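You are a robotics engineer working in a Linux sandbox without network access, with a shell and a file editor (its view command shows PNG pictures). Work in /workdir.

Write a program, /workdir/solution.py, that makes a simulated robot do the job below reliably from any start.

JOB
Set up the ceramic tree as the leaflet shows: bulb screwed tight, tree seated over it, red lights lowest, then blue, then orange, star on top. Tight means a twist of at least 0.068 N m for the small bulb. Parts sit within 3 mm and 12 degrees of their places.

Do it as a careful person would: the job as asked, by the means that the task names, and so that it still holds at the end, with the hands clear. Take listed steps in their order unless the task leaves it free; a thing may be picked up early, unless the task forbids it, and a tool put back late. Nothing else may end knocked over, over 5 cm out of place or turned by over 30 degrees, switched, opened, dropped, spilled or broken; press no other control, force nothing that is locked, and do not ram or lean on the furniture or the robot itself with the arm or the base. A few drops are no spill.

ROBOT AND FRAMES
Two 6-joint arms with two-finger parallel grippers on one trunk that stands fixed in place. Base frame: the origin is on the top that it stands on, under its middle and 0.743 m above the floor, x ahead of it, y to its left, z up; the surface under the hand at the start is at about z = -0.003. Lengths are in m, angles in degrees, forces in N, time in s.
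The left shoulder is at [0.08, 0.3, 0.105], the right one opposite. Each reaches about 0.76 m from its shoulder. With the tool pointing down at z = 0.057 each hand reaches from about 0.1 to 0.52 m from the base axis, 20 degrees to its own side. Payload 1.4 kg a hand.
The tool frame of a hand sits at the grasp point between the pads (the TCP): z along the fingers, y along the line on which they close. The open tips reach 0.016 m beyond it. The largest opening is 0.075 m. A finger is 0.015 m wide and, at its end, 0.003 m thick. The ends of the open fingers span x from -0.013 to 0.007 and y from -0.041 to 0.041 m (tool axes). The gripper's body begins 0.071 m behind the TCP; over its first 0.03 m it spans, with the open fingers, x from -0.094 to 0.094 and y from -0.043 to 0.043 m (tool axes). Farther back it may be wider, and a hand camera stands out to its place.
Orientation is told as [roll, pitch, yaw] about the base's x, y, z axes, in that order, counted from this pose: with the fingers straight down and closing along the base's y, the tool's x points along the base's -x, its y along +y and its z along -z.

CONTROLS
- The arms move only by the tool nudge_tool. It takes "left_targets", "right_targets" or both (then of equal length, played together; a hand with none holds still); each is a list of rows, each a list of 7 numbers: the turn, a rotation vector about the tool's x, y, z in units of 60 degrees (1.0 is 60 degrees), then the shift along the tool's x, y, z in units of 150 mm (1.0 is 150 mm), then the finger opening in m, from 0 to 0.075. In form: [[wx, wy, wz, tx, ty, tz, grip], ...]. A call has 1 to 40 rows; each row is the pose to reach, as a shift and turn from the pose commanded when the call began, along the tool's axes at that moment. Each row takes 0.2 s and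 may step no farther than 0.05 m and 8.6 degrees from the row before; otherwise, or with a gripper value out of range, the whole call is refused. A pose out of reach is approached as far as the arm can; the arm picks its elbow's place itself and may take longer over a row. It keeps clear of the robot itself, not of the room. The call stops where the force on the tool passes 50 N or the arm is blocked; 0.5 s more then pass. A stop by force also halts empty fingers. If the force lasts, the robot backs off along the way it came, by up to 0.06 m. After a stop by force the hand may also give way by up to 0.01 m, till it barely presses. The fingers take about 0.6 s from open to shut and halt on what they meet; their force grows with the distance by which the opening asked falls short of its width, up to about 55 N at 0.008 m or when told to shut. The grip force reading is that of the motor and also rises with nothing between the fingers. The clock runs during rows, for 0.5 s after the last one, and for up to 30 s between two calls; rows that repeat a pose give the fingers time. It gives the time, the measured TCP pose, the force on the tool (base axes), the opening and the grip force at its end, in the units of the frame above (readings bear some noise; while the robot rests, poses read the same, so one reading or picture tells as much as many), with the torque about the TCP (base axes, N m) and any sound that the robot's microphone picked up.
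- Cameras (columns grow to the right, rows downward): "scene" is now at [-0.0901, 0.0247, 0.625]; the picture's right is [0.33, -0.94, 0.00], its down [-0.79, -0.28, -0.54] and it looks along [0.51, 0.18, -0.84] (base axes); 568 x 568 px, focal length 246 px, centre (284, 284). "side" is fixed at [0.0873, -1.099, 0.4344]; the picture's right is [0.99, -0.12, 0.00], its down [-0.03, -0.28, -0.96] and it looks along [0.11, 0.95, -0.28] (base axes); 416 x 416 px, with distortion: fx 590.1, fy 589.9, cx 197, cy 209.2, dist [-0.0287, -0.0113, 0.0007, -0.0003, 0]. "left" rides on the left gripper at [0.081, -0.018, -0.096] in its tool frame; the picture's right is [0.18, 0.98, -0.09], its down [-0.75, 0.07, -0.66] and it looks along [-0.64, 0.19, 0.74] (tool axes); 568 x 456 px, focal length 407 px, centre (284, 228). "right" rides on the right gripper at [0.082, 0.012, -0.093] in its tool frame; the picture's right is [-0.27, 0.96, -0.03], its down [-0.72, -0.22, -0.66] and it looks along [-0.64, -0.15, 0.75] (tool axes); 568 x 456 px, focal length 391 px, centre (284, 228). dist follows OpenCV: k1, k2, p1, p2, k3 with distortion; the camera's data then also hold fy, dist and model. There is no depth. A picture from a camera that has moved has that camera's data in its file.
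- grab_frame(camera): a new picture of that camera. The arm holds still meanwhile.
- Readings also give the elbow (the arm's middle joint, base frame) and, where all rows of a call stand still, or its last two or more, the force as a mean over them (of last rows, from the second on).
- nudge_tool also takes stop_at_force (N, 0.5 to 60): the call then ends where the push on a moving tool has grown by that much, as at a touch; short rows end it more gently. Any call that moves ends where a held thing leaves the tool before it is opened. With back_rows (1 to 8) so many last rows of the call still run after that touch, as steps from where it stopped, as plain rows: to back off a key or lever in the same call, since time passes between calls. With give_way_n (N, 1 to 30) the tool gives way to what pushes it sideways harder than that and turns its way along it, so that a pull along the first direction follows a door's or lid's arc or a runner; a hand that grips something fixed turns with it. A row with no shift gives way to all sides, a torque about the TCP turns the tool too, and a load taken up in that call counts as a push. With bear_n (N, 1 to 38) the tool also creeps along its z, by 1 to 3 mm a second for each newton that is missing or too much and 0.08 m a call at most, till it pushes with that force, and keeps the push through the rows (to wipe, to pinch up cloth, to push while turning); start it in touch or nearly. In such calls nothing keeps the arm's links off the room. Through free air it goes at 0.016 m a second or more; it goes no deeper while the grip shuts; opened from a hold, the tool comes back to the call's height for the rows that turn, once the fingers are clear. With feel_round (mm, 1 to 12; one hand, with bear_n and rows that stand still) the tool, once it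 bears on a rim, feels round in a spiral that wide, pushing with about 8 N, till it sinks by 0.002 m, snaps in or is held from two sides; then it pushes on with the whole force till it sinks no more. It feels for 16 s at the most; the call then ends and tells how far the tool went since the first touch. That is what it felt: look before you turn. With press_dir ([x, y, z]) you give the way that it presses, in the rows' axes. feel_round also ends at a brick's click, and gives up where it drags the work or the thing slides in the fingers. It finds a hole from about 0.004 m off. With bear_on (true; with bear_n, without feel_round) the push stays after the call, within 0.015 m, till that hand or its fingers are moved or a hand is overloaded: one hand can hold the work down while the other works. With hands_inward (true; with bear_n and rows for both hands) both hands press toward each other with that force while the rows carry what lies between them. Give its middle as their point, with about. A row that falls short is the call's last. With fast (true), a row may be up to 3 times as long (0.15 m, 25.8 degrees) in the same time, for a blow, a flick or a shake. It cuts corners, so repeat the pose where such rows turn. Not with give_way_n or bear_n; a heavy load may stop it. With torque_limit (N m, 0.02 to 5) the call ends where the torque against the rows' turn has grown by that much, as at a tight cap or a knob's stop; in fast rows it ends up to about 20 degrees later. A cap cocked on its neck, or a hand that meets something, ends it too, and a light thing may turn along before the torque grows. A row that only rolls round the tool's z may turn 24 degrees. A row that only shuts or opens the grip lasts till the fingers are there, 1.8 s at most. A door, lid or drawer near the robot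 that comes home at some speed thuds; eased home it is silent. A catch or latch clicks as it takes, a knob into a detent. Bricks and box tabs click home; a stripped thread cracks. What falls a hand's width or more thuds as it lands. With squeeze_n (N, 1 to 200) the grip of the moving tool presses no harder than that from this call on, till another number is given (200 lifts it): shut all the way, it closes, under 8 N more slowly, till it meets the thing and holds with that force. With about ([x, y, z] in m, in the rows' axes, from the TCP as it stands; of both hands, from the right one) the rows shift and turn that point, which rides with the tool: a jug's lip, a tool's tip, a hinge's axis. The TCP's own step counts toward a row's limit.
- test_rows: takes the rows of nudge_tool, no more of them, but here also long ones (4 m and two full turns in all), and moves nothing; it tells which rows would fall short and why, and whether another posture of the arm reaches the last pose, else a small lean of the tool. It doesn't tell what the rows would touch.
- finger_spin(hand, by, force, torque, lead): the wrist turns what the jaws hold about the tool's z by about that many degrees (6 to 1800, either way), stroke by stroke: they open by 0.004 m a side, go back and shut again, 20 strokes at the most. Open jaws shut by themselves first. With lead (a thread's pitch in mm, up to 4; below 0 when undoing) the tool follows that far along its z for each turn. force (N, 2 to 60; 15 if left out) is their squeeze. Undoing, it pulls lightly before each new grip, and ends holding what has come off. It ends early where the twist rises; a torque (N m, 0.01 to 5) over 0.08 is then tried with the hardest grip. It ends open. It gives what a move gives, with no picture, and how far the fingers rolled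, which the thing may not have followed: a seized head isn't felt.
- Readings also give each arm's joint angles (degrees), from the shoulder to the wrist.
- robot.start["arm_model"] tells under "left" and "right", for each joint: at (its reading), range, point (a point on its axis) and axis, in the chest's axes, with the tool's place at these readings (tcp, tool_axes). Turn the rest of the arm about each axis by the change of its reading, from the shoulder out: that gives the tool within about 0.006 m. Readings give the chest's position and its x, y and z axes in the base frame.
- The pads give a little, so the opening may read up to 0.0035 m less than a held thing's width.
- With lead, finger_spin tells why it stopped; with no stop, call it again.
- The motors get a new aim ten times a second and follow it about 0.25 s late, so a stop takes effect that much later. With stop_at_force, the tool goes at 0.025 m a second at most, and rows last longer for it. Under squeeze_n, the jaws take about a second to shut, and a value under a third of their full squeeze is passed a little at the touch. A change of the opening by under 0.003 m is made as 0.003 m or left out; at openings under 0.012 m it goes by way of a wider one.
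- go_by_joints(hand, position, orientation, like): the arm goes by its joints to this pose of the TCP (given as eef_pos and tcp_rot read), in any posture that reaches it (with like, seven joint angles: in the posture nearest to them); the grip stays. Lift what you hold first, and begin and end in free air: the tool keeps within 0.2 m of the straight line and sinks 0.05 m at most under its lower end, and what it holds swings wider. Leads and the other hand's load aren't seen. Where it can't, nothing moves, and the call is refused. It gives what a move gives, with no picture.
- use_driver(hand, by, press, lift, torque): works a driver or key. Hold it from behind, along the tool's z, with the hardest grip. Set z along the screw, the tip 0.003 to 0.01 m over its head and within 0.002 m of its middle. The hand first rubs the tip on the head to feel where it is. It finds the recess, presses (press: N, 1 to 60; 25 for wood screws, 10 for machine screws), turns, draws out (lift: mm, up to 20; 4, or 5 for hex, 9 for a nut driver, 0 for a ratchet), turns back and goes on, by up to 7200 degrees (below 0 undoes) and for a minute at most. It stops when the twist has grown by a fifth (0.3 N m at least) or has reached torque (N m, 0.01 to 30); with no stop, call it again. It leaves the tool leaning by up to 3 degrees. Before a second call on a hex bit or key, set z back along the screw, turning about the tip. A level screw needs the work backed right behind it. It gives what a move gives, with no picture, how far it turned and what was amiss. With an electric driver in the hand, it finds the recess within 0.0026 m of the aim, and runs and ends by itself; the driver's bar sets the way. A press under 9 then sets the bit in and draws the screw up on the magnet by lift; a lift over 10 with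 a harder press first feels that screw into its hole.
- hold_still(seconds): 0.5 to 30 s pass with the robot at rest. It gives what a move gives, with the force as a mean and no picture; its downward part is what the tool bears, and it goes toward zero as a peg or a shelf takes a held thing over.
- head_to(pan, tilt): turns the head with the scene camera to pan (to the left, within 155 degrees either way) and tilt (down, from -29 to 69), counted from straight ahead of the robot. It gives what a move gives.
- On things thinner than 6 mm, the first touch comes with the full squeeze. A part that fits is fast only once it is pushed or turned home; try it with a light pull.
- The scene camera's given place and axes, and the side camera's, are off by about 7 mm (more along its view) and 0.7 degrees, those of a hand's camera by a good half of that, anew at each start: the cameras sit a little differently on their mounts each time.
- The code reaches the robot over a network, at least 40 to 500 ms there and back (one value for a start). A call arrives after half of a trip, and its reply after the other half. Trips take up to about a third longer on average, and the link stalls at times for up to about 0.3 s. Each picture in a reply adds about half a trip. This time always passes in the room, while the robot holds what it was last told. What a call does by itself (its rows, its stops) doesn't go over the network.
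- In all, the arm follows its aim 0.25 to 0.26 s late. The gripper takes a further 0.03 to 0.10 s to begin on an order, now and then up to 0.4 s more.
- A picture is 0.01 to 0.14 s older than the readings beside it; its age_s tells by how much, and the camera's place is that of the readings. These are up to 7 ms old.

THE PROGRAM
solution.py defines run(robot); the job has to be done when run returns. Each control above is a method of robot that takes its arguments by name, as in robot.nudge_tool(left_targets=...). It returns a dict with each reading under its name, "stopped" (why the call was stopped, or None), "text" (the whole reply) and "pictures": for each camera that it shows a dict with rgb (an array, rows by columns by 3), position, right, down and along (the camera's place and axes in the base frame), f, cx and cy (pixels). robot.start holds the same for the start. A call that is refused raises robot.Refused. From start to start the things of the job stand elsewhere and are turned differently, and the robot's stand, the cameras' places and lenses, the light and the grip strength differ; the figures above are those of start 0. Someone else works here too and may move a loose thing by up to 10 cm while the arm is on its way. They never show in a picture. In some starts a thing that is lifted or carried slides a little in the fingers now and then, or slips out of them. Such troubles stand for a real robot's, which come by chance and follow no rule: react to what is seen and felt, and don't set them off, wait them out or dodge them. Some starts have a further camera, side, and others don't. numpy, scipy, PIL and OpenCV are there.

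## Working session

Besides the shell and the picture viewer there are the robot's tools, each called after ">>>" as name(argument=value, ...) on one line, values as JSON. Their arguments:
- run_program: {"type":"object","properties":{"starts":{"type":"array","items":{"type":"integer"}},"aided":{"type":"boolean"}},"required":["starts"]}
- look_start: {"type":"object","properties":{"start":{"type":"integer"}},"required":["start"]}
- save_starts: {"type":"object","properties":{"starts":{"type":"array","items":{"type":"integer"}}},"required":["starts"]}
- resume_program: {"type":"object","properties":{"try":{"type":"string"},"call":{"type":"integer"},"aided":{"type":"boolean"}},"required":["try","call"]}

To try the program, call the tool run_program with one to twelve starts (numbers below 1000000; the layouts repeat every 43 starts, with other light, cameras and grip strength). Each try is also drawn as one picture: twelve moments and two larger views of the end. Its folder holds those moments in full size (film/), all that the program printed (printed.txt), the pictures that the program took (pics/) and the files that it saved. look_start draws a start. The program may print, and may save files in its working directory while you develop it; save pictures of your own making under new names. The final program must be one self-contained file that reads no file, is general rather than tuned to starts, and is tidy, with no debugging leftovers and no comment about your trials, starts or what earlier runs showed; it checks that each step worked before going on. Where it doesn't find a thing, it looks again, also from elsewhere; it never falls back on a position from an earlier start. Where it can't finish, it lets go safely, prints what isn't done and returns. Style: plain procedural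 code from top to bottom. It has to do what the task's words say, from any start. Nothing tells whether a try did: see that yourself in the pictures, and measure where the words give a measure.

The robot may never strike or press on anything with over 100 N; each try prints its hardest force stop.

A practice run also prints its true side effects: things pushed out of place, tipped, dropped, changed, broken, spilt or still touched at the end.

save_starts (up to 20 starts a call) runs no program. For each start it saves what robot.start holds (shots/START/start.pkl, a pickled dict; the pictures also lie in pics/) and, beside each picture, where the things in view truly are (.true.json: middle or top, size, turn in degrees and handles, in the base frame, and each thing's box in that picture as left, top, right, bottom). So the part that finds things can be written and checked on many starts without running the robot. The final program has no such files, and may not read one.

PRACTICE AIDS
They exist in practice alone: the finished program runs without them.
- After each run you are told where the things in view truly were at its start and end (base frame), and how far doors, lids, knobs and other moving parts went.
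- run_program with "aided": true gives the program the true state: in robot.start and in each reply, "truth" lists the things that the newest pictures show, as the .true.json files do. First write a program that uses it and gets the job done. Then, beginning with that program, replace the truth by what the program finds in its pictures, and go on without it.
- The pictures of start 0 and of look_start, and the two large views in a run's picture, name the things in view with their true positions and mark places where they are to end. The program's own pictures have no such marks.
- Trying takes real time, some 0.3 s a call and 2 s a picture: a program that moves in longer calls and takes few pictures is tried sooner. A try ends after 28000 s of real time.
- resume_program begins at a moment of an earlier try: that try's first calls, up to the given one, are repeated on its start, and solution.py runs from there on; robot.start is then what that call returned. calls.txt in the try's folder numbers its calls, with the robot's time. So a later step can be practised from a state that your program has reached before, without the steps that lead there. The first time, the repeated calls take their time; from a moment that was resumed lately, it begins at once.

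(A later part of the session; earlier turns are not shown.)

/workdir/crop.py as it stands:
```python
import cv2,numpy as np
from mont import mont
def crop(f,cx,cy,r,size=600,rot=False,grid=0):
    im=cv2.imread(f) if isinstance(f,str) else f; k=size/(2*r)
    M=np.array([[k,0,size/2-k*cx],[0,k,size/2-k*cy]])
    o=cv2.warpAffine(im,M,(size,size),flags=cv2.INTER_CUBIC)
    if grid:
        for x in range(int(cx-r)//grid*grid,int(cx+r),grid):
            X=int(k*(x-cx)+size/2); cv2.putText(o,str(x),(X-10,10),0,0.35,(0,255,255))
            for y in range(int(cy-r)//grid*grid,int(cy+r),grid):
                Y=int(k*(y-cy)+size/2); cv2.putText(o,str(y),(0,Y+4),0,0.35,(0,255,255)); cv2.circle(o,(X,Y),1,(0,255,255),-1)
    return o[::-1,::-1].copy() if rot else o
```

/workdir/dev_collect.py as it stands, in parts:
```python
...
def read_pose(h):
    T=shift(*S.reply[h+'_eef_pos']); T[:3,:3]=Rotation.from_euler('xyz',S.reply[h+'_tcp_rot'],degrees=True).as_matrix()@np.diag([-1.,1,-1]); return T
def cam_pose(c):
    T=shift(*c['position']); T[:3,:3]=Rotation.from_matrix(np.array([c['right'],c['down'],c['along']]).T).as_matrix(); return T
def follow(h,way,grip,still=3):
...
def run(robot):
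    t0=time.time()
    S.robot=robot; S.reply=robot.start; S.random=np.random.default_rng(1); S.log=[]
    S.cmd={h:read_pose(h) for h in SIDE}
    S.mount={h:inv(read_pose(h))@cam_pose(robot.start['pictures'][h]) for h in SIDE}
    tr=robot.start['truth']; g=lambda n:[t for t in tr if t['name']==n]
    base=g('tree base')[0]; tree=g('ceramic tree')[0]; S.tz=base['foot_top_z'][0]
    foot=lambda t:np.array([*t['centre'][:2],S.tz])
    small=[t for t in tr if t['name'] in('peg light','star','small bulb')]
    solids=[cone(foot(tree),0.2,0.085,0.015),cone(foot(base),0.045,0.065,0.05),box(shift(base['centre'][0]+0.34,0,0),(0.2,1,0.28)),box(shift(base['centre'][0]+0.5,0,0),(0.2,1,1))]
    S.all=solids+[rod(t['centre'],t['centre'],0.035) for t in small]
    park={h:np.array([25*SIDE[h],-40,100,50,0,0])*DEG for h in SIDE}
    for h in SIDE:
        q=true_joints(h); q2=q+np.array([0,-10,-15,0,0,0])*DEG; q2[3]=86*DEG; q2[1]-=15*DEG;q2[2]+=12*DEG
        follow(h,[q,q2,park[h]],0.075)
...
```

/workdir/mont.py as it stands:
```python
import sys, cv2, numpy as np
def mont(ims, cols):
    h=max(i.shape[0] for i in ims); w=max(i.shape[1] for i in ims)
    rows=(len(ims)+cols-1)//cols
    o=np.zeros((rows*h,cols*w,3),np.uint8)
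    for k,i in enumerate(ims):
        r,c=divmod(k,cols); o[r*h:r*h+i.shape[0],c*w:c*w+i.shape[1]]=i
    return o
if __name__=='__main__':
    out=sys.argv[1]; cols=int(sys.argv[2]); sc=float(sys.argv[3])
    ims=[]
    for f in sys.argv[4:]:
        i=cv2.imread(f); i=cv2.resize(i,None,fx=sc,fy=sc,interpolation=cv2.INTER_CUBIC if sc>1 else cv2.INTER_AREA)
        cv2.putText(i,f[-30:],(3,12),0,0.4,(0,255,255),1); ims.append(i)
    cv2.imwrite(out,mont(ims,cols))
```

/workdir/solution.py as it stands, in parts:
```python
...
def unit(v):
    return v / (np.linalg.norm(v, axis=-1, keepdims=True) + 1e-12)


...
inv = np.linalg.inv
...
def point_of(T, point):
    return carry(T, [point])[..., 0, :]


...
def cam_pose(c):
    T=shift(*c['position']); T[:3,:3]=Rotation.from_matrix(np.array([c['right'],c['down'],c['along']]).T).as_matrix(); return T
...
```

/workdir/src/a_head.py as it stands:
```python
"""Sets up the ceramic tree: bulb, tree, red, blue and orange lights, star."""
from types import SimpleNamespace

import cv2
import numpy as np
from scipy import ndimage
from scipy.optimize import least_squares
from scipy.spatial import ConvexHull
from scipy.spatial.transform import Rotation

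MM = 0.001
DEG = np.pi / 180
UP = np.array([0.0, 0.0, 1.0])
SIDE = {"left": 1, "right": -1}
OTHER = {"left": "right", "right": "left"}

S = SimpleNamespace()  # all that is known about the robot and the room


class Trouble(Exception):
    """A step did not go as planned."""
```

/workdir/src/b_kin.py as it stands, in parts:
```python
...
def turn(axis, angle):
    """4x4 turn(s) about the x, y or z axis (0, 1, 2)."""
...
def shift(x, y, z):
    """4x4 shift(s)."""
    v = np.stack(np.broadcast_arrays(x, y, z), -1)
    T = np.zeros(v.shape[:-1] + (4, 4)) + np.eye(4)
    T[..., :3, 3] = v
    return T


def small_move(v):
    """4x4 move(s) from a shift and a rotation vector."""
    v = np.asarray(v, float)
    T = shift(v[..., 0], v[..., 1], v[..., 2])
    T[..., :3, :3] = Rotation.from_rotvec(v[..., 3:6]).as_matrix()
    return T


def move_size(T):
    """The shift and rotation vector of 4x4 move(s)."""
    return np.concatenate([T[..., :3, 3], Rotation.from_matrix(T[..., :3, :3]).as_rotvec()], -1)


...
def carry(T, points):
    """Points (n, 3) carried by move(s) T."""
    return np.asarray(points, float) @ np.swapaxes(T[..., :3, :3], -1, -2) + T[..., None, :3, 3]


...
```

>>> run_program(starts=[13,26,4], aided=true)

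```text
start 13: the program ran to its end; ended at 145 s after 99 calls; force stops 0; side effects: none; picture: runs/008_start13/film.png
truly, at the start (base frame, m): tree base middle [0.368, 0.068, 0.014], turned -175.0 degrees; ceramic tree middle [0.278, 0.275, 0.084], turned 92.0 degrees; peg light middle [0.261, -0.012, 0.012], turned 50.0 degrees; peg light middle [0.277, -0.052, 0.017], turned 89.0 degrees; peg light middle [0.377, -0.226, 0.012], turned -170.0 degrees; peg light middle [0.311, -0.218, 0.012], turned 116.0 degrees; peg light middle [0.304, -0.139, 0.017], turned -66.0 degrees; peg light middle [0.264, -0.133, 0.017], turned -41.0 degrees; peg light middle [0.298, -0.18, 0.017], turned 176.0 degrees; peg light middle [0.317, -0.058, 0.017], turned 20.0 degrees; peg light middle [0.197, -0.2, 0.012], turned -37.0 degrees; peg light middle [0.225, -0.01, 0.012], turned -120.0 degrees; peg light middle [0.223, -0.126, 0.017], turned -117.0 degrees; peg light middle [0.23, -0.086, 0.017], turned -13.0 degrees; star middle [0.354, -0.147, 0.028], turned -90.0 degrees; small bulb middle [0.399, -0.07, 0.003], turned 132.0 degrees
truly, at the end (base frame, m): tree base middle [0.368, 0.068, 0.014], turned -175.0 degrees; ceramic tree middle [0.278, 0.275, 0.084], turned 92.0 degrees; peg light middle [0.261, -0.012, 0.012], turned 50.0 degrees; peg light middle [0.277, -0.052, 0.017], turned 89.0 degrees; peg light middle [0.311, -0.218, 0.012], turned 116.0 degrees; peg light middle [0.304, -0.139, 0.017], turned -66.0 degrees; peg light middle [0.264, -0.133, 0.017], turned -41.0 degrees; peg light middle [0.298, -0.18, 0.017], turned 176.0 degrees; peg light middle [0.317, -0.058, 0.017], turned 20.0 degrees; peg light middle [0.197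, -0.2, 0.012], turned -37.0 degrees; peg light middle [0.225, -0.01, 0.012], turned -120.0 degrees; peg light middle [0.223, -0.126, 0.017], turned -117.0 degrees; peg light middle [0.23, -0.086, 0.017], turned -13.0 degrees; star middle [0.354, -0.147, 0.028], turned -90.0 degrees; small bulb middle [0.399, -0.07, 0.003], turned 132.0 degrees; peg board middle [0.287, -0.116, 0.001], turned -99.0 degrees
left 18
right 19
real 122.87749910354614

start 26: the program ran to its end; ended at 153 s after 101 calls; force stops 0; side effects: none; picture: runs/008_start26/film.png
truly, at the start (base frame, m): tree base middle [0.29, 0.107, 0.018], turned 76.0 degrees; ceramic tree middle [0.295, 0.269, 0.093], turned -60.0 degrees; peg light middle [0.395, -0.126, 0.002], turned 88.0 degrees; peg light middle [0.237, -0.127, 0.021], turned -53.0 degrees; peg light middle [0.277, -0.078, 0.021], turned 69.0 degrees; peg light middle [0.241, -0.171, 0.021], turned -71.0 degrees; peg light middle [0.38, -0.086, 0.002], turned -87.0 degrees; peg light middle [0.194, 0.011, 0.002], turned -143.0 degrees; peg light middle [0.335, -0.224, 0.002], turned 7.0 degrees; peg light middle [0.193, -0.131, 0.021], turned -57.0 degrees; peg light middle [0.117, -0.011, 0.002], turned 126.0 degrees; peg light middle [0.212, -0.228, 0.002], turned 4.0 degrees; peg light middle [0.23, 0.021, 0.002], turned 11.0 degrees; peg light middle [0.273, -0.033, 0.021], turned -123.0 degrees; star middle [0.335, -0.117, 0.033], turned 128.0 degrees; small bulb middle [0.327, -0.029, 0.028], turned -148.0 degrees
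truly, at the end (base frame, m): tree base middle [0.29, 0.107, 0.018], turned 76.0 degrees; ceramic tree middle [0.295, 0.269, 0.093], turned -60.0 degrees; peg light middle [0.395, -0.126, 0.002], turned 88.0 degrees; peg light middle [0.237, -0.127, 0.021], turned -53.0 degrees; peg light middle [0.277, -0.078, 0.021], turned 69.0 degrees; peg light middle [0.241, -0.171, 0.021], turned -71.0 degrees; peg light middle [0.38, -0.086, 0.002], turned -87.0 degrees; peg light middle [0.194, 0.011, 0.002], turned -143.0 degrees; peg light middle [0.335, -0.224, 0.002], turned 7.0 degrees; peg light middle [0.193, -0.131, 0.021], turned -57.0 degrees; peg light middle [0.117, -0.011, 0.002], turned 126.0 degrees; peg light middle [0.212, -0.228, 0.002], turned 4.0 degrees; peg light middle [0.23, 0.021, 0.002], turned 11.0 degrees; peg light middle [0.273, -0.033, 0.021], turned -123.0 degrees; star middle [0.335, -0.117, 0.033], turned 128.0 degrees; small bulb middle [0.327, -0.029, 0.028], turned -148.0 degrees
left 15
right 23
real 126.20489144325256

start 4: the program ran to its end; ended at 183 s after 117 calls; force stops 0; side effects: none; picture: runs/008_start4/film.png
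truly, at the start (base frame, m): tree base middle [0.29, 0.067, 0.017], turned 16.0 degrees; ceramic tree middle [0.325, 0.265, 0.085], turned 172.0 degrees; peg light middle [0.184, -0.099, 0.02], turned 83.0 degrees; peg light middle [0.214, -0.184, 0.02], turned 83.0 degrees; peg light middle [0.259, -0.149, 0.02], turned 83.0 degrees; peg light middle [0.145, -0.248, 0.015], turned 61.0 degrees; peg light middle [0.179, -0.139, 0.02], turned 83.0 degrees; peg light middle [0.221, -0.26, 0.015], turned 18.0 degrees; peg light middle [0.147, -0.081, 0.015], turned -132.0 degrees; peg light middle [0.174, -0.179, 0.02], turned 83.0 degrees; peg light middle [0.181, -0.259, 0.015], turned 113.0 degrees; peg light middle [0.219, -0.144, 0.02], turned 83.0 degrees; peg light middle [0.348, -0.129, 0.015], turned -175.0 degrees; peg light middle [0.254, -0.189, 0.02], turned 83.0 degrees; star middle [0.302, -0.194, 0.031], turned -97.0 degrees; small bulb middle [0.312, -0.115, 0.026], turned 83.0 degrees
truly, at the end (base frame, m): tree base middle [0.29, 0.067, 0.017], turned 16.0 degrees; ceramic tree middle [0.325, 0.265, 0.085], turned 172.0 degrees; peg light middle [0.184, -0.099, 0.02], turned 83.0 degrees; peg light middle [0.214, -0.184, 0.02], turned 83.0 degrees; peg light middle [0.259, -0.149, 0.02], turned 83.0 degrees; peg light middle [0.145, -0.248, 0.015], turned 61.0 degrees; peg light middle [0.179, -0.139, 0.02], turned 83.0 degrees; peg light middle [0.221, -0.26, 0.015], turned 18.0 degrees; peg light middle [0.147, -0.081, 0.015], turned -132.0 degrees; peg light middle [0.174, -0.179, 0.02], turned 83.0 degrees; peg light middle [0.181, -0.259, 0.015], turned 113.0 degrees; peg light middle [0.219, -0.144, 0.02], turned 83.0 degrees; peg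 light middle [0.348, -0.129, 0.015], turned -175.0 degrees; peg light middle [0.254, -0.189, 0.02], turned 83.0 degrees; star middle [0.302, -0.194, 0.031], turned -97.0 degrees; small bulb middle [0.312, -0.115, 0.026], turned 83.0 degrees
left 24
right 22
real 156.7752902507782
```

```bash
cd /workdir; P=runs/008_start26/pics; python3 mont.py view/a.png 6 0.58 $(ls $P/*.png | grep -v 000_ | grep -v scene| tail -n +5 | head -42)
```

```text
(no output)
```

View /workdir/view/a.png

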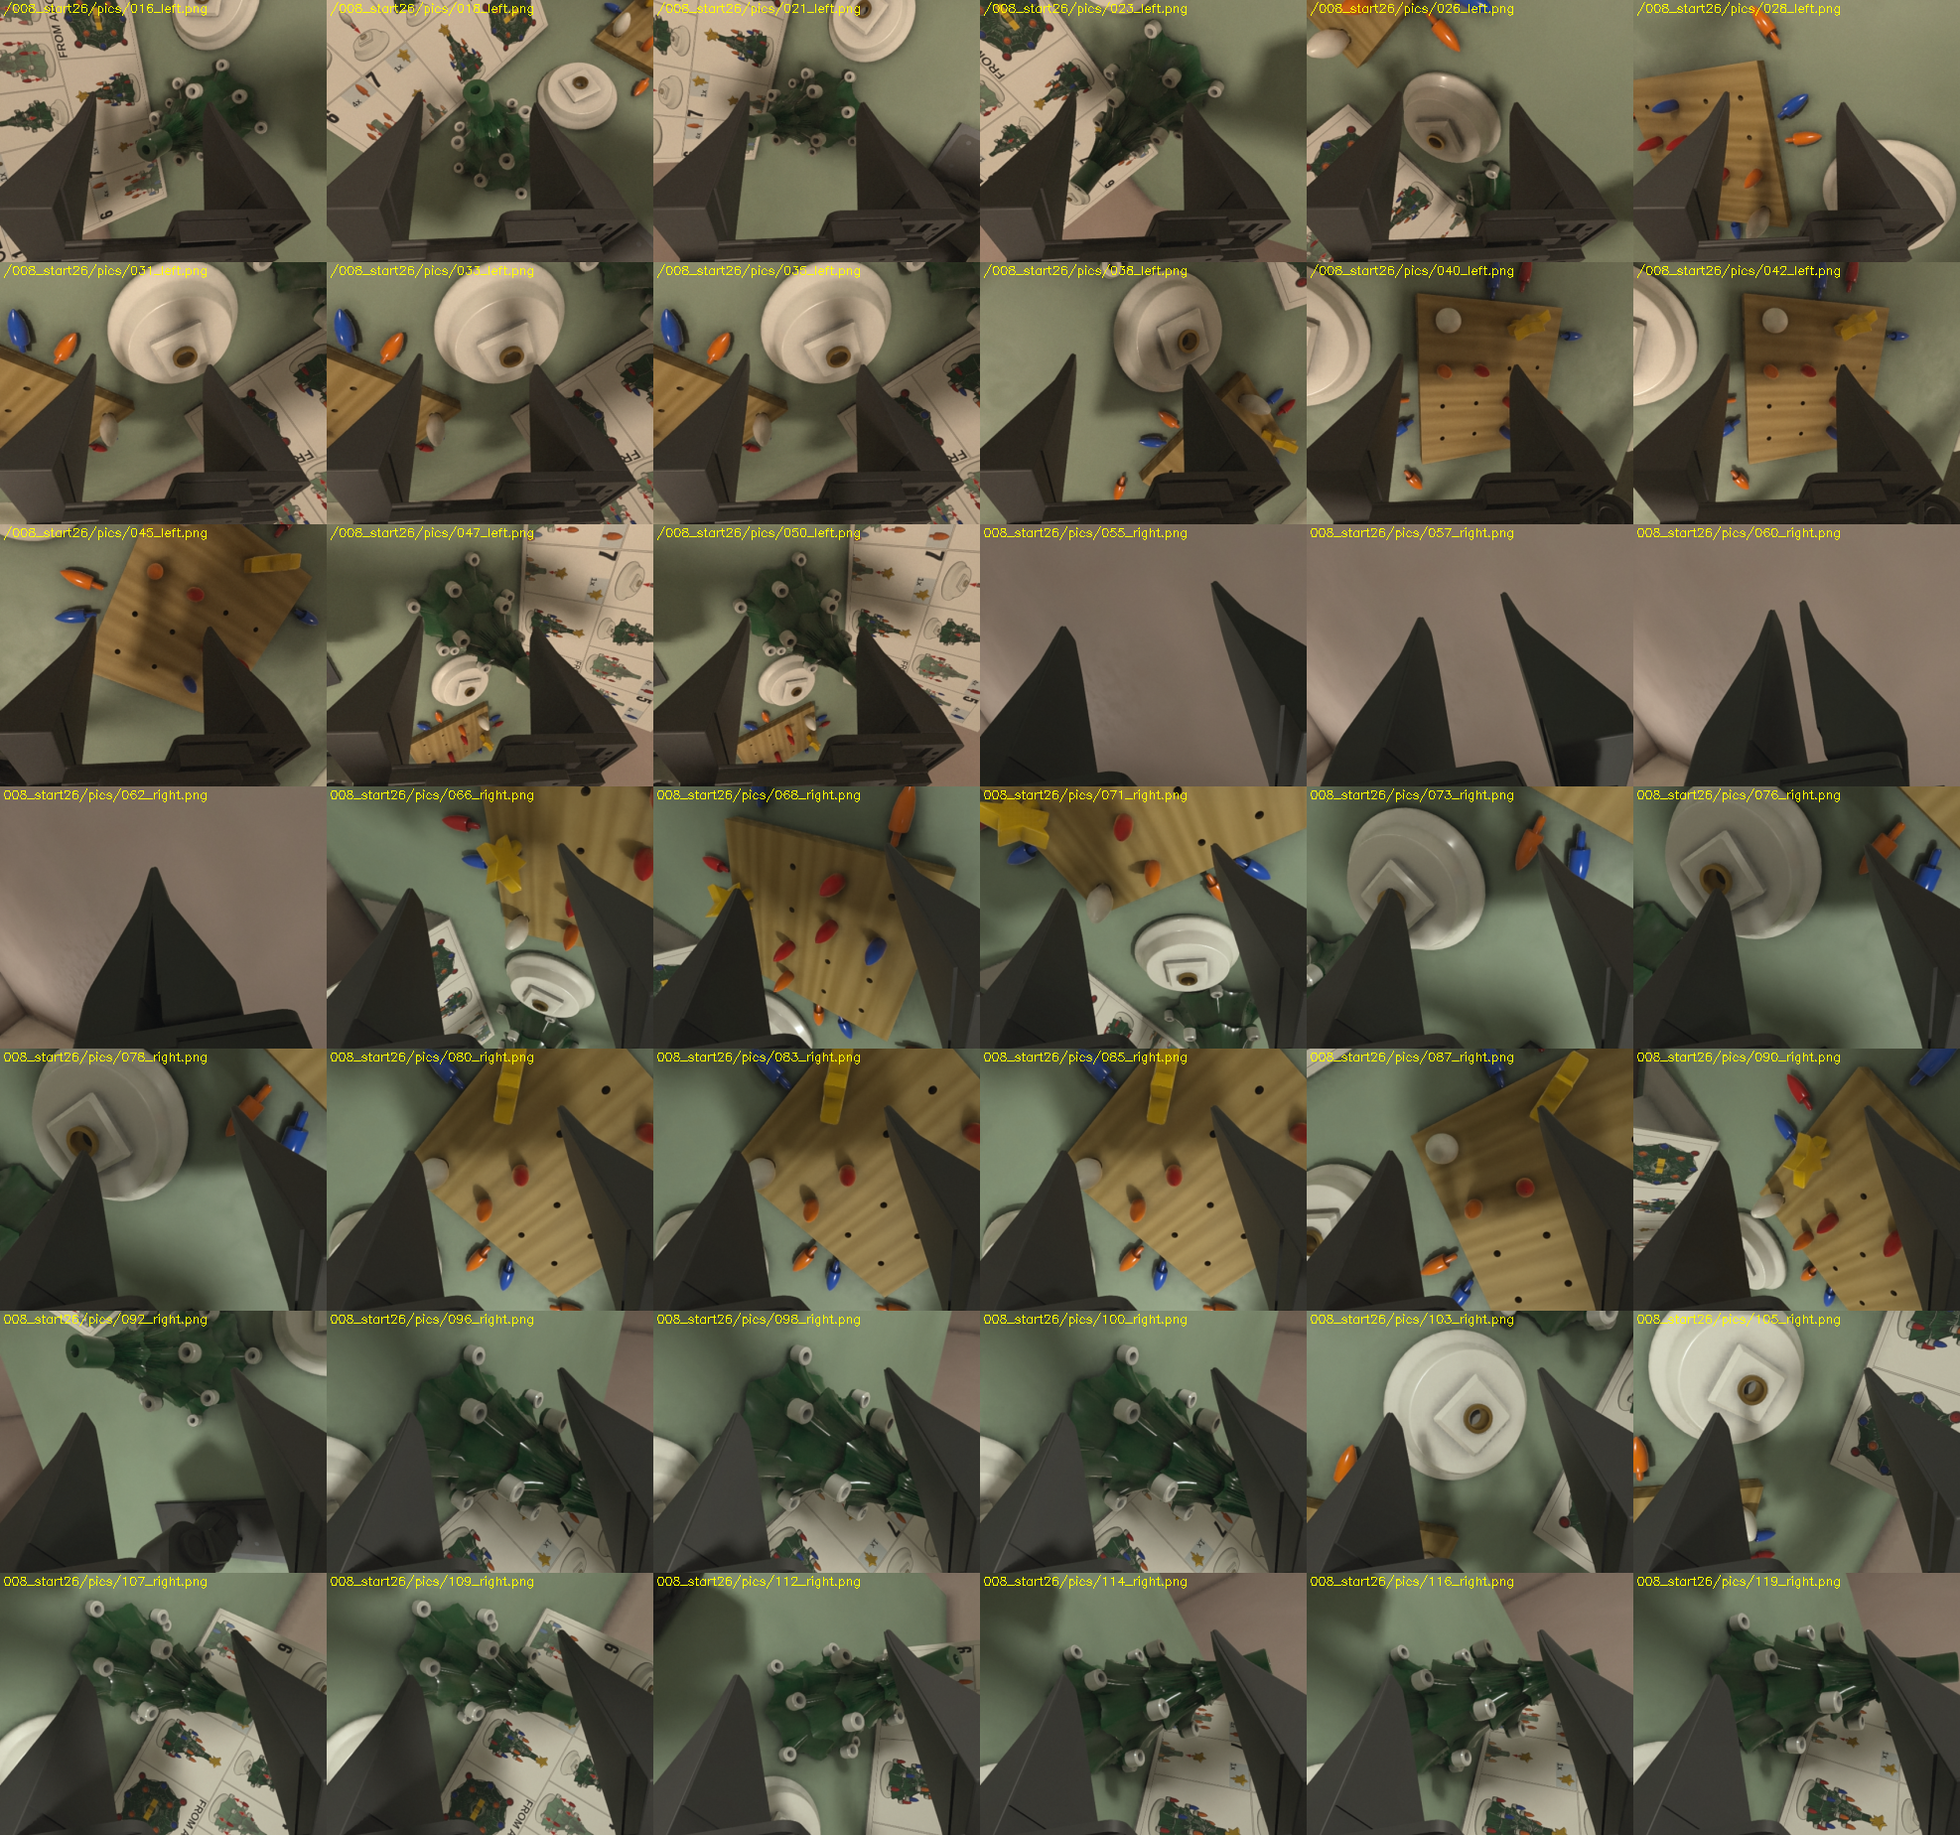

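```bash
cd /workdir
python3 -c "
from crop import *
import pickle,solution as X
def best(n,name,k=2,low=True):
    st,L=pickle.load(open(f'runs/008_start{n}/log.pkl','rb')); t=[t for t in st['truth'] if t['name']==name][0]; out=[]
    for i,l in enumerate(L):
        if l['cam']=='scene': continue
        C=X.cam_pose(l['pic']); v=X.point_of(X.inv(C),t['centre']); u=v[:2]/v[2]*l['pic']['f']+[284,228]
        if v[2]>0 and 50<u[0]<520 and 30<u[1]<170 and v[2]<0.24: out.append((round(abs(X.unit(C[:3,3]-t['centre'])[2]),2)*(1 if low else -1),u,l,v[2]))
    out.sort(key=lambda o:o[0]); o2=[o for i,o in enumerate(out) if i==0 or o[0]!=out[i-1][0]]
    return [crop(np.ascontiguousarray(o[2]['pic']['rgb'][...,::-1]),*o[1],o[2]['pic']['f']/o[3]*(0.085 if name=='tree base' else 0.045),480) for o in o2[:k]]
cv2.imwrite('view/a.png',mont(best(13,'small bulb',3,False)+best(26,'star',1)+best(13,'star',1)+best(4,'star',1)+best(26,'tree base',1)+best(4,'tree base',1),4))"
```

```text
(no output)
```

View /workdir/view/a.png

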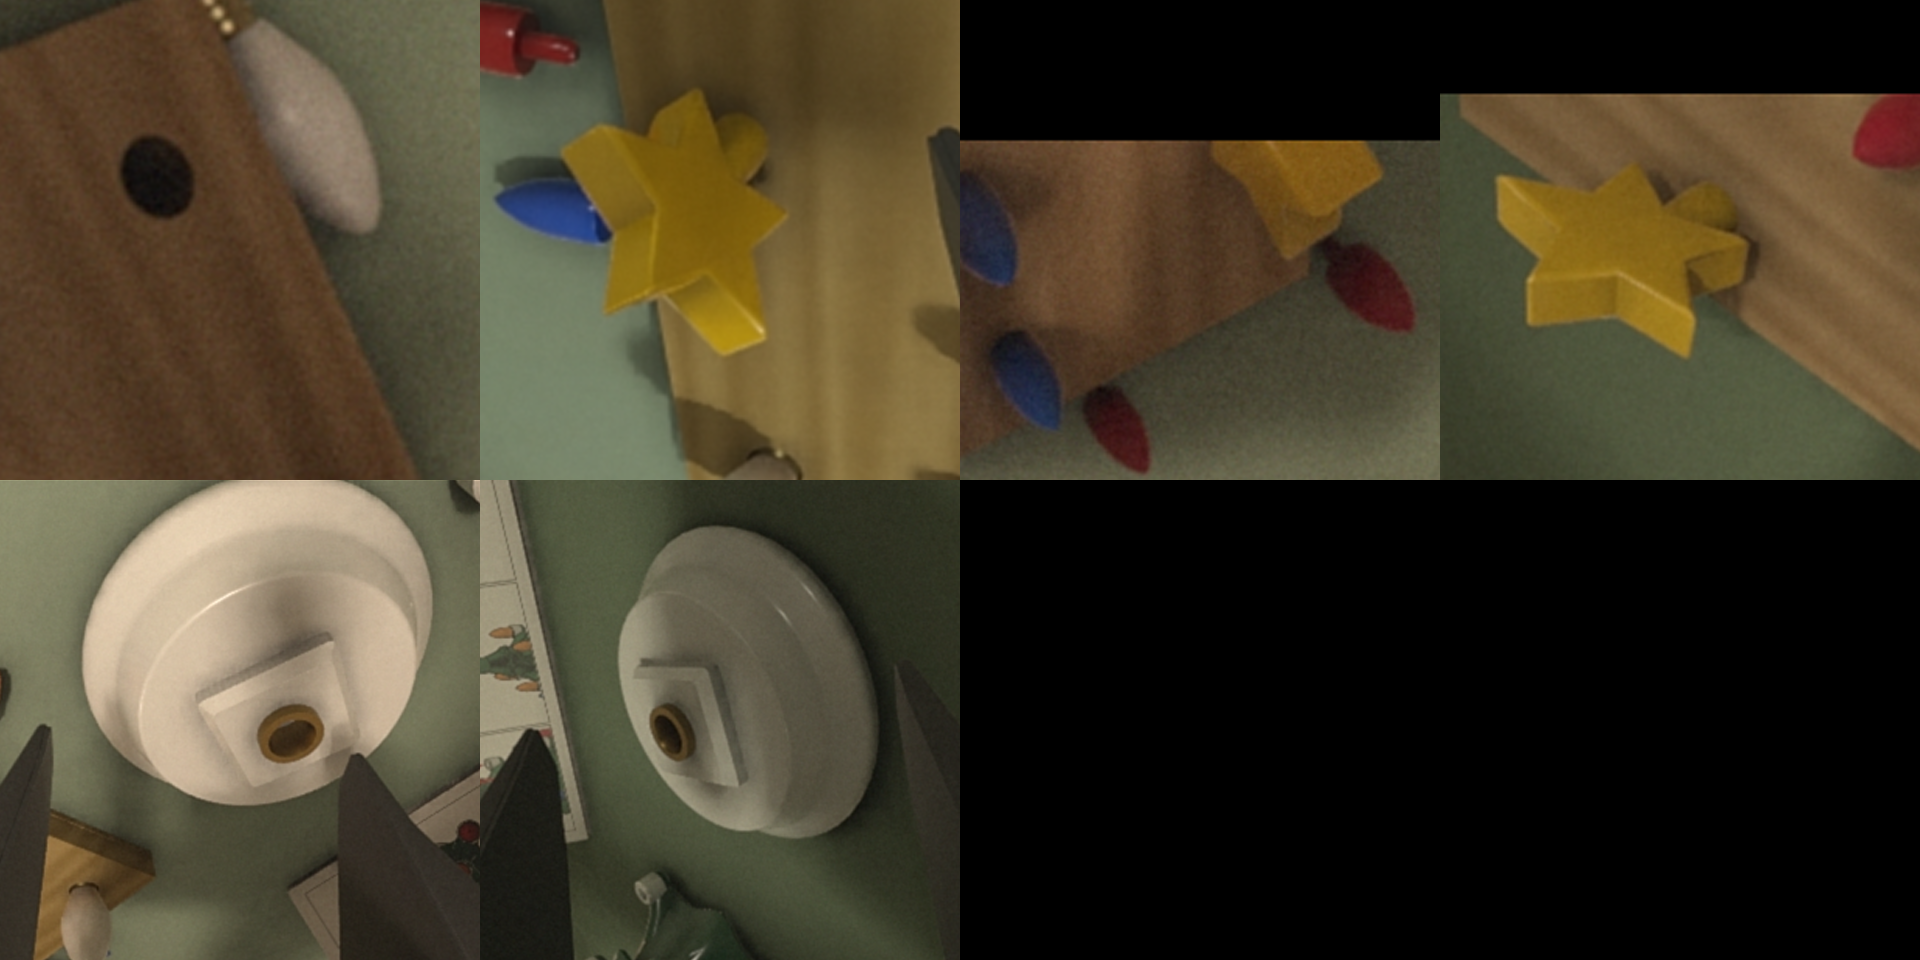

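```bash
cd /workdir && cat > src/e_edges.py <<'E'
# ---------------------------------------------------------------- fitting shapes to pictures

# Weights on log red, green and blue that make a colour stand out from what is round it.
STANDS_OUT = {"white": (0.5, -0.1, 0.6), "dark": (-0.35, -0.35, -0.3), "red": (1, -1, 0), "blue": (-1, 0.1, 0.9),
              "orange": (1.1, -0.5, -0.6), "yellow": (0.2, 0.8, -1), "green": (-1, 0.6, -0.3),
              "brass": (0.5, 0.2, -1), "wood": (1.5, -1, -0.5), "crease": (1.6, 1.6, 1.6)}


def make_view(picture):
    rgb = np.asarray(picture["rgb"], np.float32)
    return SimpleNamespace(rgb=rgb, log=np.log(cv2.GaussianBlur(rgb, (0, 0), 0.7) + 14), f=picture["f"],
                           middle=np.array([picture["cx"], picture["cy"]]) - 0.5)


def pixels(view, points):
    """Where points in the camera's frame lie in its picture."""
    return points[..., :2] / np.maximum(points[..., 2:], 1e-3) * view.f + view.middle


def rays(view, uv):
    uv = (np.asarray(uv, float) - view.middle) / view.f
    return unit(np.concatenate([uv, np.ones(uv.shape[:-1] + (1,))], -1))


def in_picture(view, uv, border=3):
    return ((uv > border) & (uv < np.array(view.rgb.shape[1::-1]) - 1 - border)).all(-1)


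def sample(image, uv):
    uv = uv.astype(np.float32)
    flat = uv.reshape(len(uv), -1, 2)
    values = cv2.remap(image, flat, None, cv2.INTER_LINEAR, borderMode=cv2.BORDER_REPLICATE)
    return values.reshape(uv.shape[:-1] + image.shape[2:])


def ray_entry(part, eye, points, pad):
    """Where the rays from eye (0) through points (1) enter a convex part; inf where they miss."""
    entry = np.full(len(points), np.inf)
    off = np.linalg.norm(np.cross(unit(points - eye), part.middle - eye), axis=1)
    near = np.flatnonzero(off < part.radius + pad)
    a = part.planes[:, :3] @ eye + part.planes[:, 3] - pad
    slope = (points[near] - eye) @ part.planes[:, :3].T + 1e-12
    t = -a / slope
    enter, leave = np.where(slope < 0, t, 0).max(1), np.where(slope > 0, t, np.inf).min(1)
    entry[near] = np.where(enter < leave, enter, np.inf)
    return entry


def outline(view, parts, T, others=(), spacing=3.0):
    """The visible edge points of a shape that T carries into the camera's frame.

    others lists what may hide it, each as (parts, T, margin)."""
    points, normals, owner = [np.zeros((0, 3))], [np.zeros((0, 2))], [np.zeros(0, int)]
    for k, part in enumerate(parts):
        corners = part.corners[carry(T, part.corners)[:, 2] > 0.03]
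        if not part.weight or len(corners) < 3:
            continue
        uv = pixels(view, carry(T, corners))
        a = cv2.convexHull(uv.astype(np.float32), returnPoints=False)[:, 0]
        b = np.roll(a, -1)
        side = uv[b] - uv[a]
        length = np.linalg.norm(side, axis=1) + 1e-9
        ends = np.cumsum(length)
        count = int(np.clip(ends[-1] / spacing, 10, 40 + min(ends[-1], 3000) / 12))
        at = (np.arange(count) + 0.5) / count * ends[-1]
        e = np.searchsorted(ends, at)
        share = ((ends[e] - at) / length[e])[:, None]
        points.append(corners[a[e]] * share + corners[b[e]] * (1 - share))
        normals.append(unit(side[e][:, ::-1] * (1, -1)))
        owner.append(np.full(count, k))
    points, normals, owner = np.concatenate(points), np.concatenate(normals), np.concatenate(owner)
    seen = carry(T, points)
    beside = seen + np.c_[normals, np.zeros(len(seen))] * seen[:, 2:] / view.f
    keep = in_picture(view, pixels(view, seen))
    eye, own_beside = inv(T)[:3, 3], carry(inv(T), beside)
    colours = np.array([part.colour for part in parts])[owner]
    for k, part in enumerate(parts):
        if part.planes is not None:
            entry = ray_entry(part, eye, own_beside, 0.0)
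            keep &= (owner == k) | ~((entry < 0.992) | (np.isfinite(entry) & (colours == part.colour)))
    for other_parts, other_T, pad in others:
        eye, there = inv(other_T)[:3, 3], carry(inv(other_T), beside)
        for part in other_parts:
            if part.planes is not None:
                entry = ray_entry(part, eye, there, pad)
                keep &= ~((entry < 0.99) | (np.isfinite(entry) & (colours == part.colour) & (colours != "white")))
    owner = owner[keep]
    return SimpleNamespace(points=points[keep], normals=normals[keep], owner=owner,
                           mix=np.array([STANDS_OUT[part.colour] for part in parts], np.float32)[owner],
                           reverse=np.array([part.reverse for part in parts])[owner],
                           weight=np.array([part.weight for part in parts])[owner])


def edge_strength(view, edges, uv):
    """How well the picture at uv (n, ..., 2) shows each edge, from 0 to 1."""
    spread = (slice(None),) + (None,) * (uv.ndim - 2)
    step = 1.3 * edges.normals[spread]
    fall = ((sample(view.log, uv - step) - sample(view.log, uv + step)) * edges.mix[spread]).sum(-1)
    fall = np.maximum(fall, -fall * edges.reverse[spread])
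    return fall / (np.abs(fall) + 0.15)


def best_slide(view, edges, T, reach):
    """The shift of the outline, by up to reach pixels, that fits the picture best, and its score."""
    uv = pixels(view, carry(T, edges.points))
    best, score = np.zeros(2), 0.0
    for span, step in ((reach, 2.0), (1.5, 0.75)):
        line = np.arange(-np.ceil(span / step), np.ceil(span / step) + 1) * step
        moves = best + np.stack(np.meshgrid(line, line), -1).reshape(-1, 2)
        scores = edges.weight @ edge_strength(view, edges, uv[:, None] + moves) / edges.weight.sum()
        scores -= 0.05 * (moves ** 2).sum(1) / (reach + 2) ** 2
        best, score = moves[scores.argmax()], scores.max()
    return best, score


def find_edges(view, edges, T, reach):
    """For each outline point, how far outward its edge lies in the picture, and how clear it is."""
    uv = pixels(view, carry(T, edges.points))
    n = edges.normals
    along = n[:, ::-1] * (1, -1)
    across = np.array([-1.0, 0, 1])[:, None, None] * along[:, None, None]
    offsets = np.arange(-reach, reach + 0.1, 0.5)
    strength = edge_strength(view, edges, uv[:, None, None] + across + offsets[:, None] * n[:, None, None]).mean(1)
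    strength /= 1.001 - strength
    peak = (strength * np.exp(-0.5 * (offsets / reach) ** 2)).argmax(1)
    offset, clear = offsets[peak], strength[np.arange(len(uv)), peak]
    clear = np.where((peak > 0) & (peak < len(offsets) - 1), clear, 0)
    window = np.linspace(-2.5, 2.5, 11)
    for _ in range(2):
        line = uv[:, None, None] + across + (offset[:, None, None] + window)[..., None] * n[:, None, None]
        colour = sample(view.rgb, line).mean(1)
        inner, outer = colour[:, :2].mean(1), colour[:, -2:].mean(1)
        change = inner - outer
        grey = unit(inner + outer + 1)
        way = change - 0.7 * grey * (change * grey).sum(1, keepdims=True)
        share = ((colour - outer[:, None]) * way[:, None]).sum(-1) / ((change * way).sum(1)[:, None] + 1e-3)
        offset = offset + np.clip(0.5 * share[:, 1:-1].sum(1) - 2.25, -1, 1)
    return (uv * n).sum(1) + offset, np.clip((clear - 0.25) / 0.9, 0, 1)


def fit_shape(view, parts, T, doubt, others=(), reach=8.0):
    """Fits a shape's pose in the camera's frame, from T with covariance doubt (a move in the shape's frame).

    Gives the pose, what the picture alone says about it, and the share of the outline that was found."""
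    edges = outline(view, parts, T, others)
    if len(edges.points) < 12:
        return None
    prior = np.zeros((7, 7))
    prior[:6, :6], prior[6, 6] = inv(doubt), 1 / 0.25 ** 2

    def slopes(pose, points):
        moved = pixels(view, carry(pose @ small_move(np.eye(7, 6, -1) * 1e-5), points))
        return moved[0], np.moveaxis(moved[1:] - moved[0], 0, -1) / 1e-5

    x = np.zeros(7)  # the move, and how many pixels too wide things look
    if reach > 2:
        J = slopes(T, edges.points)[1].mean(0)
        x[:6] = doubt @ J.T @ np.linalg.solve(J @ doubt @ J.T + 0.1 * np.eye(2), best_slide(view, edges, T, reach)[0])
    for search, noise in ((5.0, 2.5), (3.5, 1.2), (2.5, 0.7), (2.0, 0.5)):
        edges = outline(view, parts, T @ small_move(x), others)
        if len(edges.points) < 12:
            return None
        found, clear = find_edges(view, edges, T @ small_move(x), search)
        for _ in range(4):
            uv, J = slopes(T @ small_move(x), edges.points)
            J = np.c_[(J * edges.normals[..., None]).sum(1), np.sign(edges.mix.sum(1) + 0.1)]
            miss = found - (uv * edges.normals).sum(1) - x[6] * J[:, 6]
            weight = edges.weight * clear / (1 + (miss / noise) ** 2) ** 2
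            told = J.T @ (J * weight[:, None])
            x += np.linalg.solve(told + prior, J.T @ (weight * miss) - prior @ x)
    told[6, 6] += prior[6, 6]
    told = told[:6, :6] - np.outer(told[:6, 6], told[6, :6]) / told[6, 6]
    hit = (clear > 0.15) & (np.abs(miss) < 1.2)
    return SimpleNamespace(pose=T @ small_move(x), move=x[:6], told=told, pull=(told + prior[:6, :6]) @ x[:6],
                           share=edges.weight @ hit / edges.weight.sum(), count=edges.weight @ hit,
                           surprise=x[:6] @ prior[:6, :6] @ x[:6], edges=edges, hit=hit, found=found, clear=clear, wide=x[6])


E
cat > dev_shapes.py <<'E'
def lathe(profile, at=(0, 0, 0), count=32):
    a = np.arange(count) * 2 * np.pi / count
    return np.concatenate([np.c_[r * np.cos(a), r * np.sin(a), np.full(count, z)] for r, z in profile]) + at
def part(corners, colour, weight=1.0, reverse=0.0, solid=True):
    corners = np.asarray(corners, float) * MM
    middle = (corners.min(0) + corners.max(0)) / 2
    planes = np.unique(ConvexHull(corners).equations.round(7), axis=0) if solid and FULL[0] else None
    return SimpleNamespace(corners=corners, colour=colour, weight=weight, reverse=reverse, planes=planes, middle=middle, radius=np.linalg.norm(corners - middle, axis=1).max())
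FULL=[True]
def square(hx,hy,z,n=2):
    t=np.linspace(-1,1,n)[:-1]; o=np.ones(n-1)
    return np.c_[hx*np.r_[t,o,-t,-o],hy*np.r_[-o,t,o,-t],np.full(4*n-4,z)]
P0=dict(
 tree=dict(r0=69.3,r1=55.9,r2=41.4,z0=23.2,z1=66.9,z2=110.3,cr=7.3,ch=10,mr=4.2,sr=9.6,sh=24,top=187,hr=4.0),
 base=dict(r0=61.5,z0=5,r1=58,z1=10,r2=51,z2=12,r3=47,z3=28,b0=22,b1=20,zb=37,rr=9.5,top=43),
 board=dict(hx=88.5,hy=95.5,h=16,dx=42.5,y0=-63.5,dy=42.5,hr=3.2),
 peg=dict(r0=1.6,sr=2.9,sl=12,ra=6.3,rb=6.5,rc=6.4,rd=5.7,re=4.3,rf=2.7,rt=0.9,top=39),
 bulb=dict(r0=3,sr=5.8,sl=15,ra=6.0,rb=9,rc=10.7,rd=11,re=10,rf=7.8,rg=5.2,rt=2.0,top=54.4),
 star=dict(cr=6.2,zc=38,R=24,r=11,t=5.5),
 finger=dict(xa=6.5,xb=-4,ta=2.5,xc=7,xd=-22,tb=7,zb=-5,xe=8,tc=20,ya=0,yb=0,yc=0,zt=16,xf=-60,td=18,te=7,tf=2.5))
def shape(name,p):
    p=SimpleNamespace(**p); L=[]
    if name=='tree':
        for tier,(r,z) in enumerate([(p.r0,p.z0),(p.r1,p.z1),(p.r2,p.z2)]):
            for k in range(4):
                a=(90*k+45*(tier!=1))*DEG; at=(r*np.cos(a),r*np.sin(a),z)
                L+=[part(lathe([(p.cr,-p.ch),(p.cr,0)],at),'white',reverse=0.4),part(lathe([(p.mr,0)],at),'dark',0.6,solid=False)]
        L+=[part(lathe([(p.sr,p.top-p.sh),(p.sr,p.top)]),'green',0.7,reverse=0.3),part(lathe([(p.hr,p.top)]),'dark',0.4,solid=False)]
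        L+=[part(lathe(pr,count=12),'green',0) for pr in ([(58,2),(30,50)],[(46,46),(20,94)],[(33,90),(13,136)],[(20,134),(9,162)])]
    if name=='base':
        L=[part(lathe([(p.r0,0),(p.r0,p.z0),(p.r1,p.z1)],count=64),'white',reverse=0.4),part(lathe([(p.r2,p.z2),(p.r3,p.z3)],count=64),'white',reverse=0.4),
           part(np.r_[square(p.b0,p.b0,p.z3),square(p.b1,p.b1,p.zb)],'crease',0.5,reverse=0.5),part(lathe([(p.rr,p.zb),(p.rr,p.top)]),'brass')]
    if name=='board':
        L=[part(np.r_[square(p.hx,p.hy,0,8),square(p.hx,p.hy,p.h,8)],'wood')]
        L+=[part(lathe([(p.hr,p.h)],((i-1.5)*p.dx,p.y0+j*p.dy,0),16),'dark',solid=False) for i in range(4) for j in range(3)]
    if name in('red','blue','orange'):
        L=[part(lathe([(p.r0,0),(p.sr-0.4,0.9),(p.sr,2.2),(p.sr,p.sl)]),name),part(lathe([(p.ra,p.sl),(p.rb,17),(p.rc,22),(p.rd,27),(p.re,32),(p.rf,36),(p.rt,p.top)]),name)]
    if name=='bulb':
        L=[part(lathe([(p.r0,0),(p.sr,3),(p.sr,p.sl)]),'brass',0.5),part(lathe([(p.ra,p.sl),(p.rb,22),(p.rc,28),(p.rd,33),(p.re,39),(p.rf,45),(p.rg,50),(p.rt,p.top)]),'white',reverse=0.3)]
    if name=='star':
        L=[part(lathe([(1.6,0),(2.9,2),(2.9,12)]),'yellow'),part(lathe([(p.cr,12),(p.cr,30)]),'yellow')]
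        for k in range(5):
            pts=[(p.R,72*k),(p.r,72*k+36),(p.r,72*k-36),(p.r*0.9,72*k+180)]
            L.append(part([(r*np.sin(a*DEG),y,p.zc+r*np.cos(a*DEG)) for r,a in pts for y in(-p.t,p.t)],'yellow'))
    return L
def fingers(p,w):
    p=SimpleNamespace(**p); L=[]
    mid=[(p.xc,p.yb,p.zb),(p.xd,p.yb,p.zb),(p.xc,p.tb,p.zb),(p.xd,p.te,p.zb)]
    for s in (1,-1):
        f=lambda c:(np.array(c,float)+(0,w/2/MM,0))*(1,s,1)
        L+=[part(f([(p.xa,p.ya,p.zt),(p.xb,p.ya,p.zt),(p.xa,p.ta,p.zt),(p.xb,p.tf,p.zt)]+mid),'dark'),
            part(f(mid+[(p.xe,p.yc,-48),(p.xe,p.tc,-48),(p.xf,p.yc,-40),(p.xf,p.td,-40)]),'dark',0.3),
            part(f([(x,y,z) for x,z in [(p.xe,-48),(9,-64),(-94,-64),(-94,-50),(-60,-40)] for y in(0,23)]),'dark',0)]
    return L+[part(np.r_[square(53,max(43,w/2/MM+25),-59),square(53,43,-85)]+(-42,0,0),'dark',0)]
E
cat > dv.py <<'E'
import pickle,json,os,sys
exec(''.join(open(f).read() for f in ['src/a_head.py','src/b_kin.py','src/e_edges.py','dev_shapes.py']))
from crop import crop,mont
np.set_printoptions(precision=2,suppress=True,linewidth=220)
if os.path.exists('P.json'):
    for k,v in json.load(open('P.json')).items(): P0[k].update(v)
def cam_pose(c):
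    T=shift(*c['position']); T[:3,:3]=Rotation.from_matrix(np.array([c['right'],c['down'],c['along']]).T).as_matrix(); return T
def rpose(r,h):
    T=shift(*r[h+'_eef_pos']); T[:3,:3]=Rotation.from_euler('xyz',r[h+'_tcp_rot'],degrees=True).as_matrix()@np.diag([-1.,1,-1]); return T
def draw(view,fits,k=2,centre=None,r=None,size=450):
    im=np.ascontiguousarray((255*(view.rgb[...,::-1]/255)**0.75).astype(np.uint8))
    if centre is None: o=cv2.resize(im,None,fx=k,fy=k,interpolation=cv2.INTER_CUBIC); m=lambda u:(u+0.5)*k-0.5
    else: o=crop(im,*centre,r,size); k=size/2/r; m=lambda u:(u-centre)*k+size/2
    for f in fits:
        if f is None: continue
        for u,h in zip(m(pixels(view,carry(f.pose,f.edges.points))),f.hit): cv2.circle(o,tuple((u*16).astype(int)),14,(0,255,0) if h else (255,0,255),-1,cv2.LINE_AA,4)
    return o
def zoom(view,f,size=450,txt=''):
    u=pixels(view,carry(f.pose,f.edges.points)); o=draw(view,[f],centre=(u.min(0)+u.max(0))/2,r=np.ptp(u,axis=0).max()/2+12,size=size)
    cv2.putText(o,f'{txt} {f.share:.2f} n{f.count:.0f} s{f.surprise:.0f}',(3,14),0,0.45,(0,255,255)); return o
E
cat > fit_all.py <<'E'
from dv import *
import time
SH={n:shape(n,P0['peg' if n in('red','blue','orange') else n]) for n in ['tree','base','board','red','blue','orange','bulb','star']}
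OUT=[]; WORLD={}
for run in sys.argv[1:]:
    st,L=pickle.load(open(f'runs/{run}/log.pkl','rb')); tr=st['truth']; g=lambda n:[t for t in tr if t['name']==n]
    s=g('ceramic tree')[0]['size'][2]/0.187; tz=g('tree base')[0]['foot_top_z'][0]; Sc=np.diag([s,s,s,1])
    O=[]
    for n,k in [('ceramic tree','tree'),('tree base','base'),('star','star'),('small bulb','bulb'),('peg light','peg')]:
        for t in g(n):
            T=shift(*t['centre'])@turn(2,t['yaw']*DEG)@turn(0,t['tilt']*DEG)@shift(0,0,-t['size'][2]/2)@Sc
            O.append([k,T])
    sc=make_view(L[0]['pic']); C=cam_pose(L[0]['pic'])
    # board from the things in its holes
    inb=np.array([T[:2,3] for k,T in O if k=='peg' and T[2,2]>0.8 and T[2,3]>tz+0.003]); star=[T for k,T in O if k=='star'][0][:2,3]
    G=np.array([((i-1.5)*42.5,-63.5+j*42.5,0) for i in range(4) for j in range(3)])*MM
    c=[shift(*star,tz)@turn(2,a*DEG)@Sc@shift(-0.0212,-0.073,0) for a in np.arange(-180,180,0.25)]
    B=min(c,key=lambda T:np.linalg.norm(carry(T,G)[:,None,:2]-inb,axis=-1).min(0).sum()); O.append(['board',B])
    O.sort(key=lambda o:['board','base','tree','star','bulb','peg'].index(o[0]))
    WORLD[run]=(s,tz,O); prev=None
    for i,l in enumerate(L):
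        h=l['cam']
        if h=='scene' or l['pic']['position'][2]>0.33 and l['pic']['along'][2]>-0.3: continue
        v=make_view(l['pic']); C=cam_pose(l['pic']); M=inv(rpose(l['reply'],h))@C
        F=(fingers(P0['finger'],0.075),inv(M),0.006); done=False
        for j,(k,T) in enumerate(O):
            oth=[F]+[(SH[k2 if k2!='peg' else 'red'],inv(C)@T2,-0.0005 if k2=='board' else 0.001) for k2,T2 in O if T2 is not T]
            X=inv(C)@T
            if not in_picture(v,pixels(v,point_of(X,(0,0,0.02))),-60 if j<3 else 10): continue
            if j>=3 and not done: continue
            J=move_size(inv(X)@small_move(np.eye(6)*1e-5)@X).T/1e-5
            D=J@np.diag(([0.002]*3+[0.008]*3) if done else ([0.006]*3+[0.04]*3))**2@J.T+np.diag([0.001]*3+[0.01 if j<3 else 0.06]*3)**2
            fs=[(fit_shape(v,SH[n],Y,D,oth,10 if done else 36),n) for n in ([k] if k!='peg' else['red','blue','orange']) for Y in ([X] if T[2,2]>0.7 else [X,X@shift(0,0,0.039 if k=='peg' else 0.054)@turn(0,np.pi)])]
            fs=[f for f in fs if f[0]]
            if not fs: continue
            if k=='peg':
                def col(f):
                    c=sample(v.log,pixels(v,carry(f.pose,[(0,0,.02),(0,0,.026),(0,0,.03)]))[:,None])[:,0]; c=np.median(c,0)
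                    return 'blue' if c[2]>c[0] else 'red' if (c[1]-c[2])<0.35*(c[0]-c[2]) else 'orange'
                fs=[f for f in fs if col(f[0])==f[1]] or fs
            f,n=max(fs,key=lambda f:f[0].count)
            if f.count<(60 if j<3 else 25): continue
            OUT.append(dict(run=run,i=i,h=h,j=j,name=n,f=f,view=v,C=cam_pose(l['pic']),reply=l['reply'],cmd=l['cmd'][h]))
            if not done and f.share>0.5 and f.count>90: C=T@inv(f.pose); done=True
pickle.dump((WORLD,OUT),open('/tmp/fits.pkl','wb'))
for n in SH: print(n,np.array([o['f'].share for o in OUT if o['name']==n])[:30])
E
time python3 fit_all.py 008_start13 008_start26 008_start4
cat > show_fits.py <<'E'
from dv import *
W,O=pickle.load(open('/tmp/fits.pkl','rb')); rng=np.random.default_rng(int(sys.argv[1])); ims=[]
for a in sys.argv[2:]:
    n,c=a.split(':'); L=[o for o in O if o['name']==n]
    for k in rng.permutation(len(L))[:int(c)]: o=L[k]; ims.append(zoom(o['view'],o['f'],450,f"{o['run'][-2:]} {o['i']}"))
cv2.imwrite('view/a.png',mont(ims,4))
E
python3 show_fits.py 0 tree:3 base:3 board:1 star:2 bulb:2 orange:1
```

```text
tree [0.68 0.41 0.32 0.33 0.34 0.38 0.51 0.34 0.33 0.32 0.31 0.32 0.35 0.8  0.41 0.75 0.66 0.39 0.4  0.26 0.33 0.33 0.32 0.35 0.35 0.39 0.36 0.38 0.34 0.8 ]
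base [0.66 0.55 0.6  0.63 0.63 0.75 0.77 0.79 0.79 0.79 0.78 0.68 0.81 0.55 0.6  0.58 0.59 0.72 0.65 0.41 0.51 0.66 0.77 0.72 0.52 0.67 0.73 0.82 0.67 0.84]
board [0.58 0.65 0.45 0.53 0.51 0.46 0.71 0.78 0.78 0.78 0.79 0.55 0.72 0.55 0.65 0.96 0.87 0.88 0.92 0.91 1.   0.92 0.93 0.95 0.87 0.95 0.74]
red [0.94 1.   0.97 0.88 1.   0.89 0.95 1.   0.94 1.   0.97 0.97 0.95 0.97 0.95 0.94 0.91 0.96 0.79 0.97]
blue [0.97 0.97 1.   0.84 0.88 0.91 0.84 0.88 0.93 0.91 0.93 0.89 0.94 0.94 0.94 1.   0.93 0.97 1.   0.96 1.   1.   0.95 1.   0.88 0.78 1.  ]
orange [1.   1.   1.   1.   1.   0.94 1.   0.97 1.   0.89 1.   0.94 0.97 0.97 0.97 0.84 0.93 0.91 0.91 0.93 0.95 1.   0.97 1.   0.84 1.   1.   0.96 0.97]
bulb [0.87 1.   1.   0.98 0.98 0.92 0.92 0.89 0.84 0.91]
star [0.87 0.93 0.7  0.89 0.89 0.96 0.96 0.89 0.64 0.91 0.88]
real	0m22.076s
user	0m22.188s
sys	0m1.969s
```

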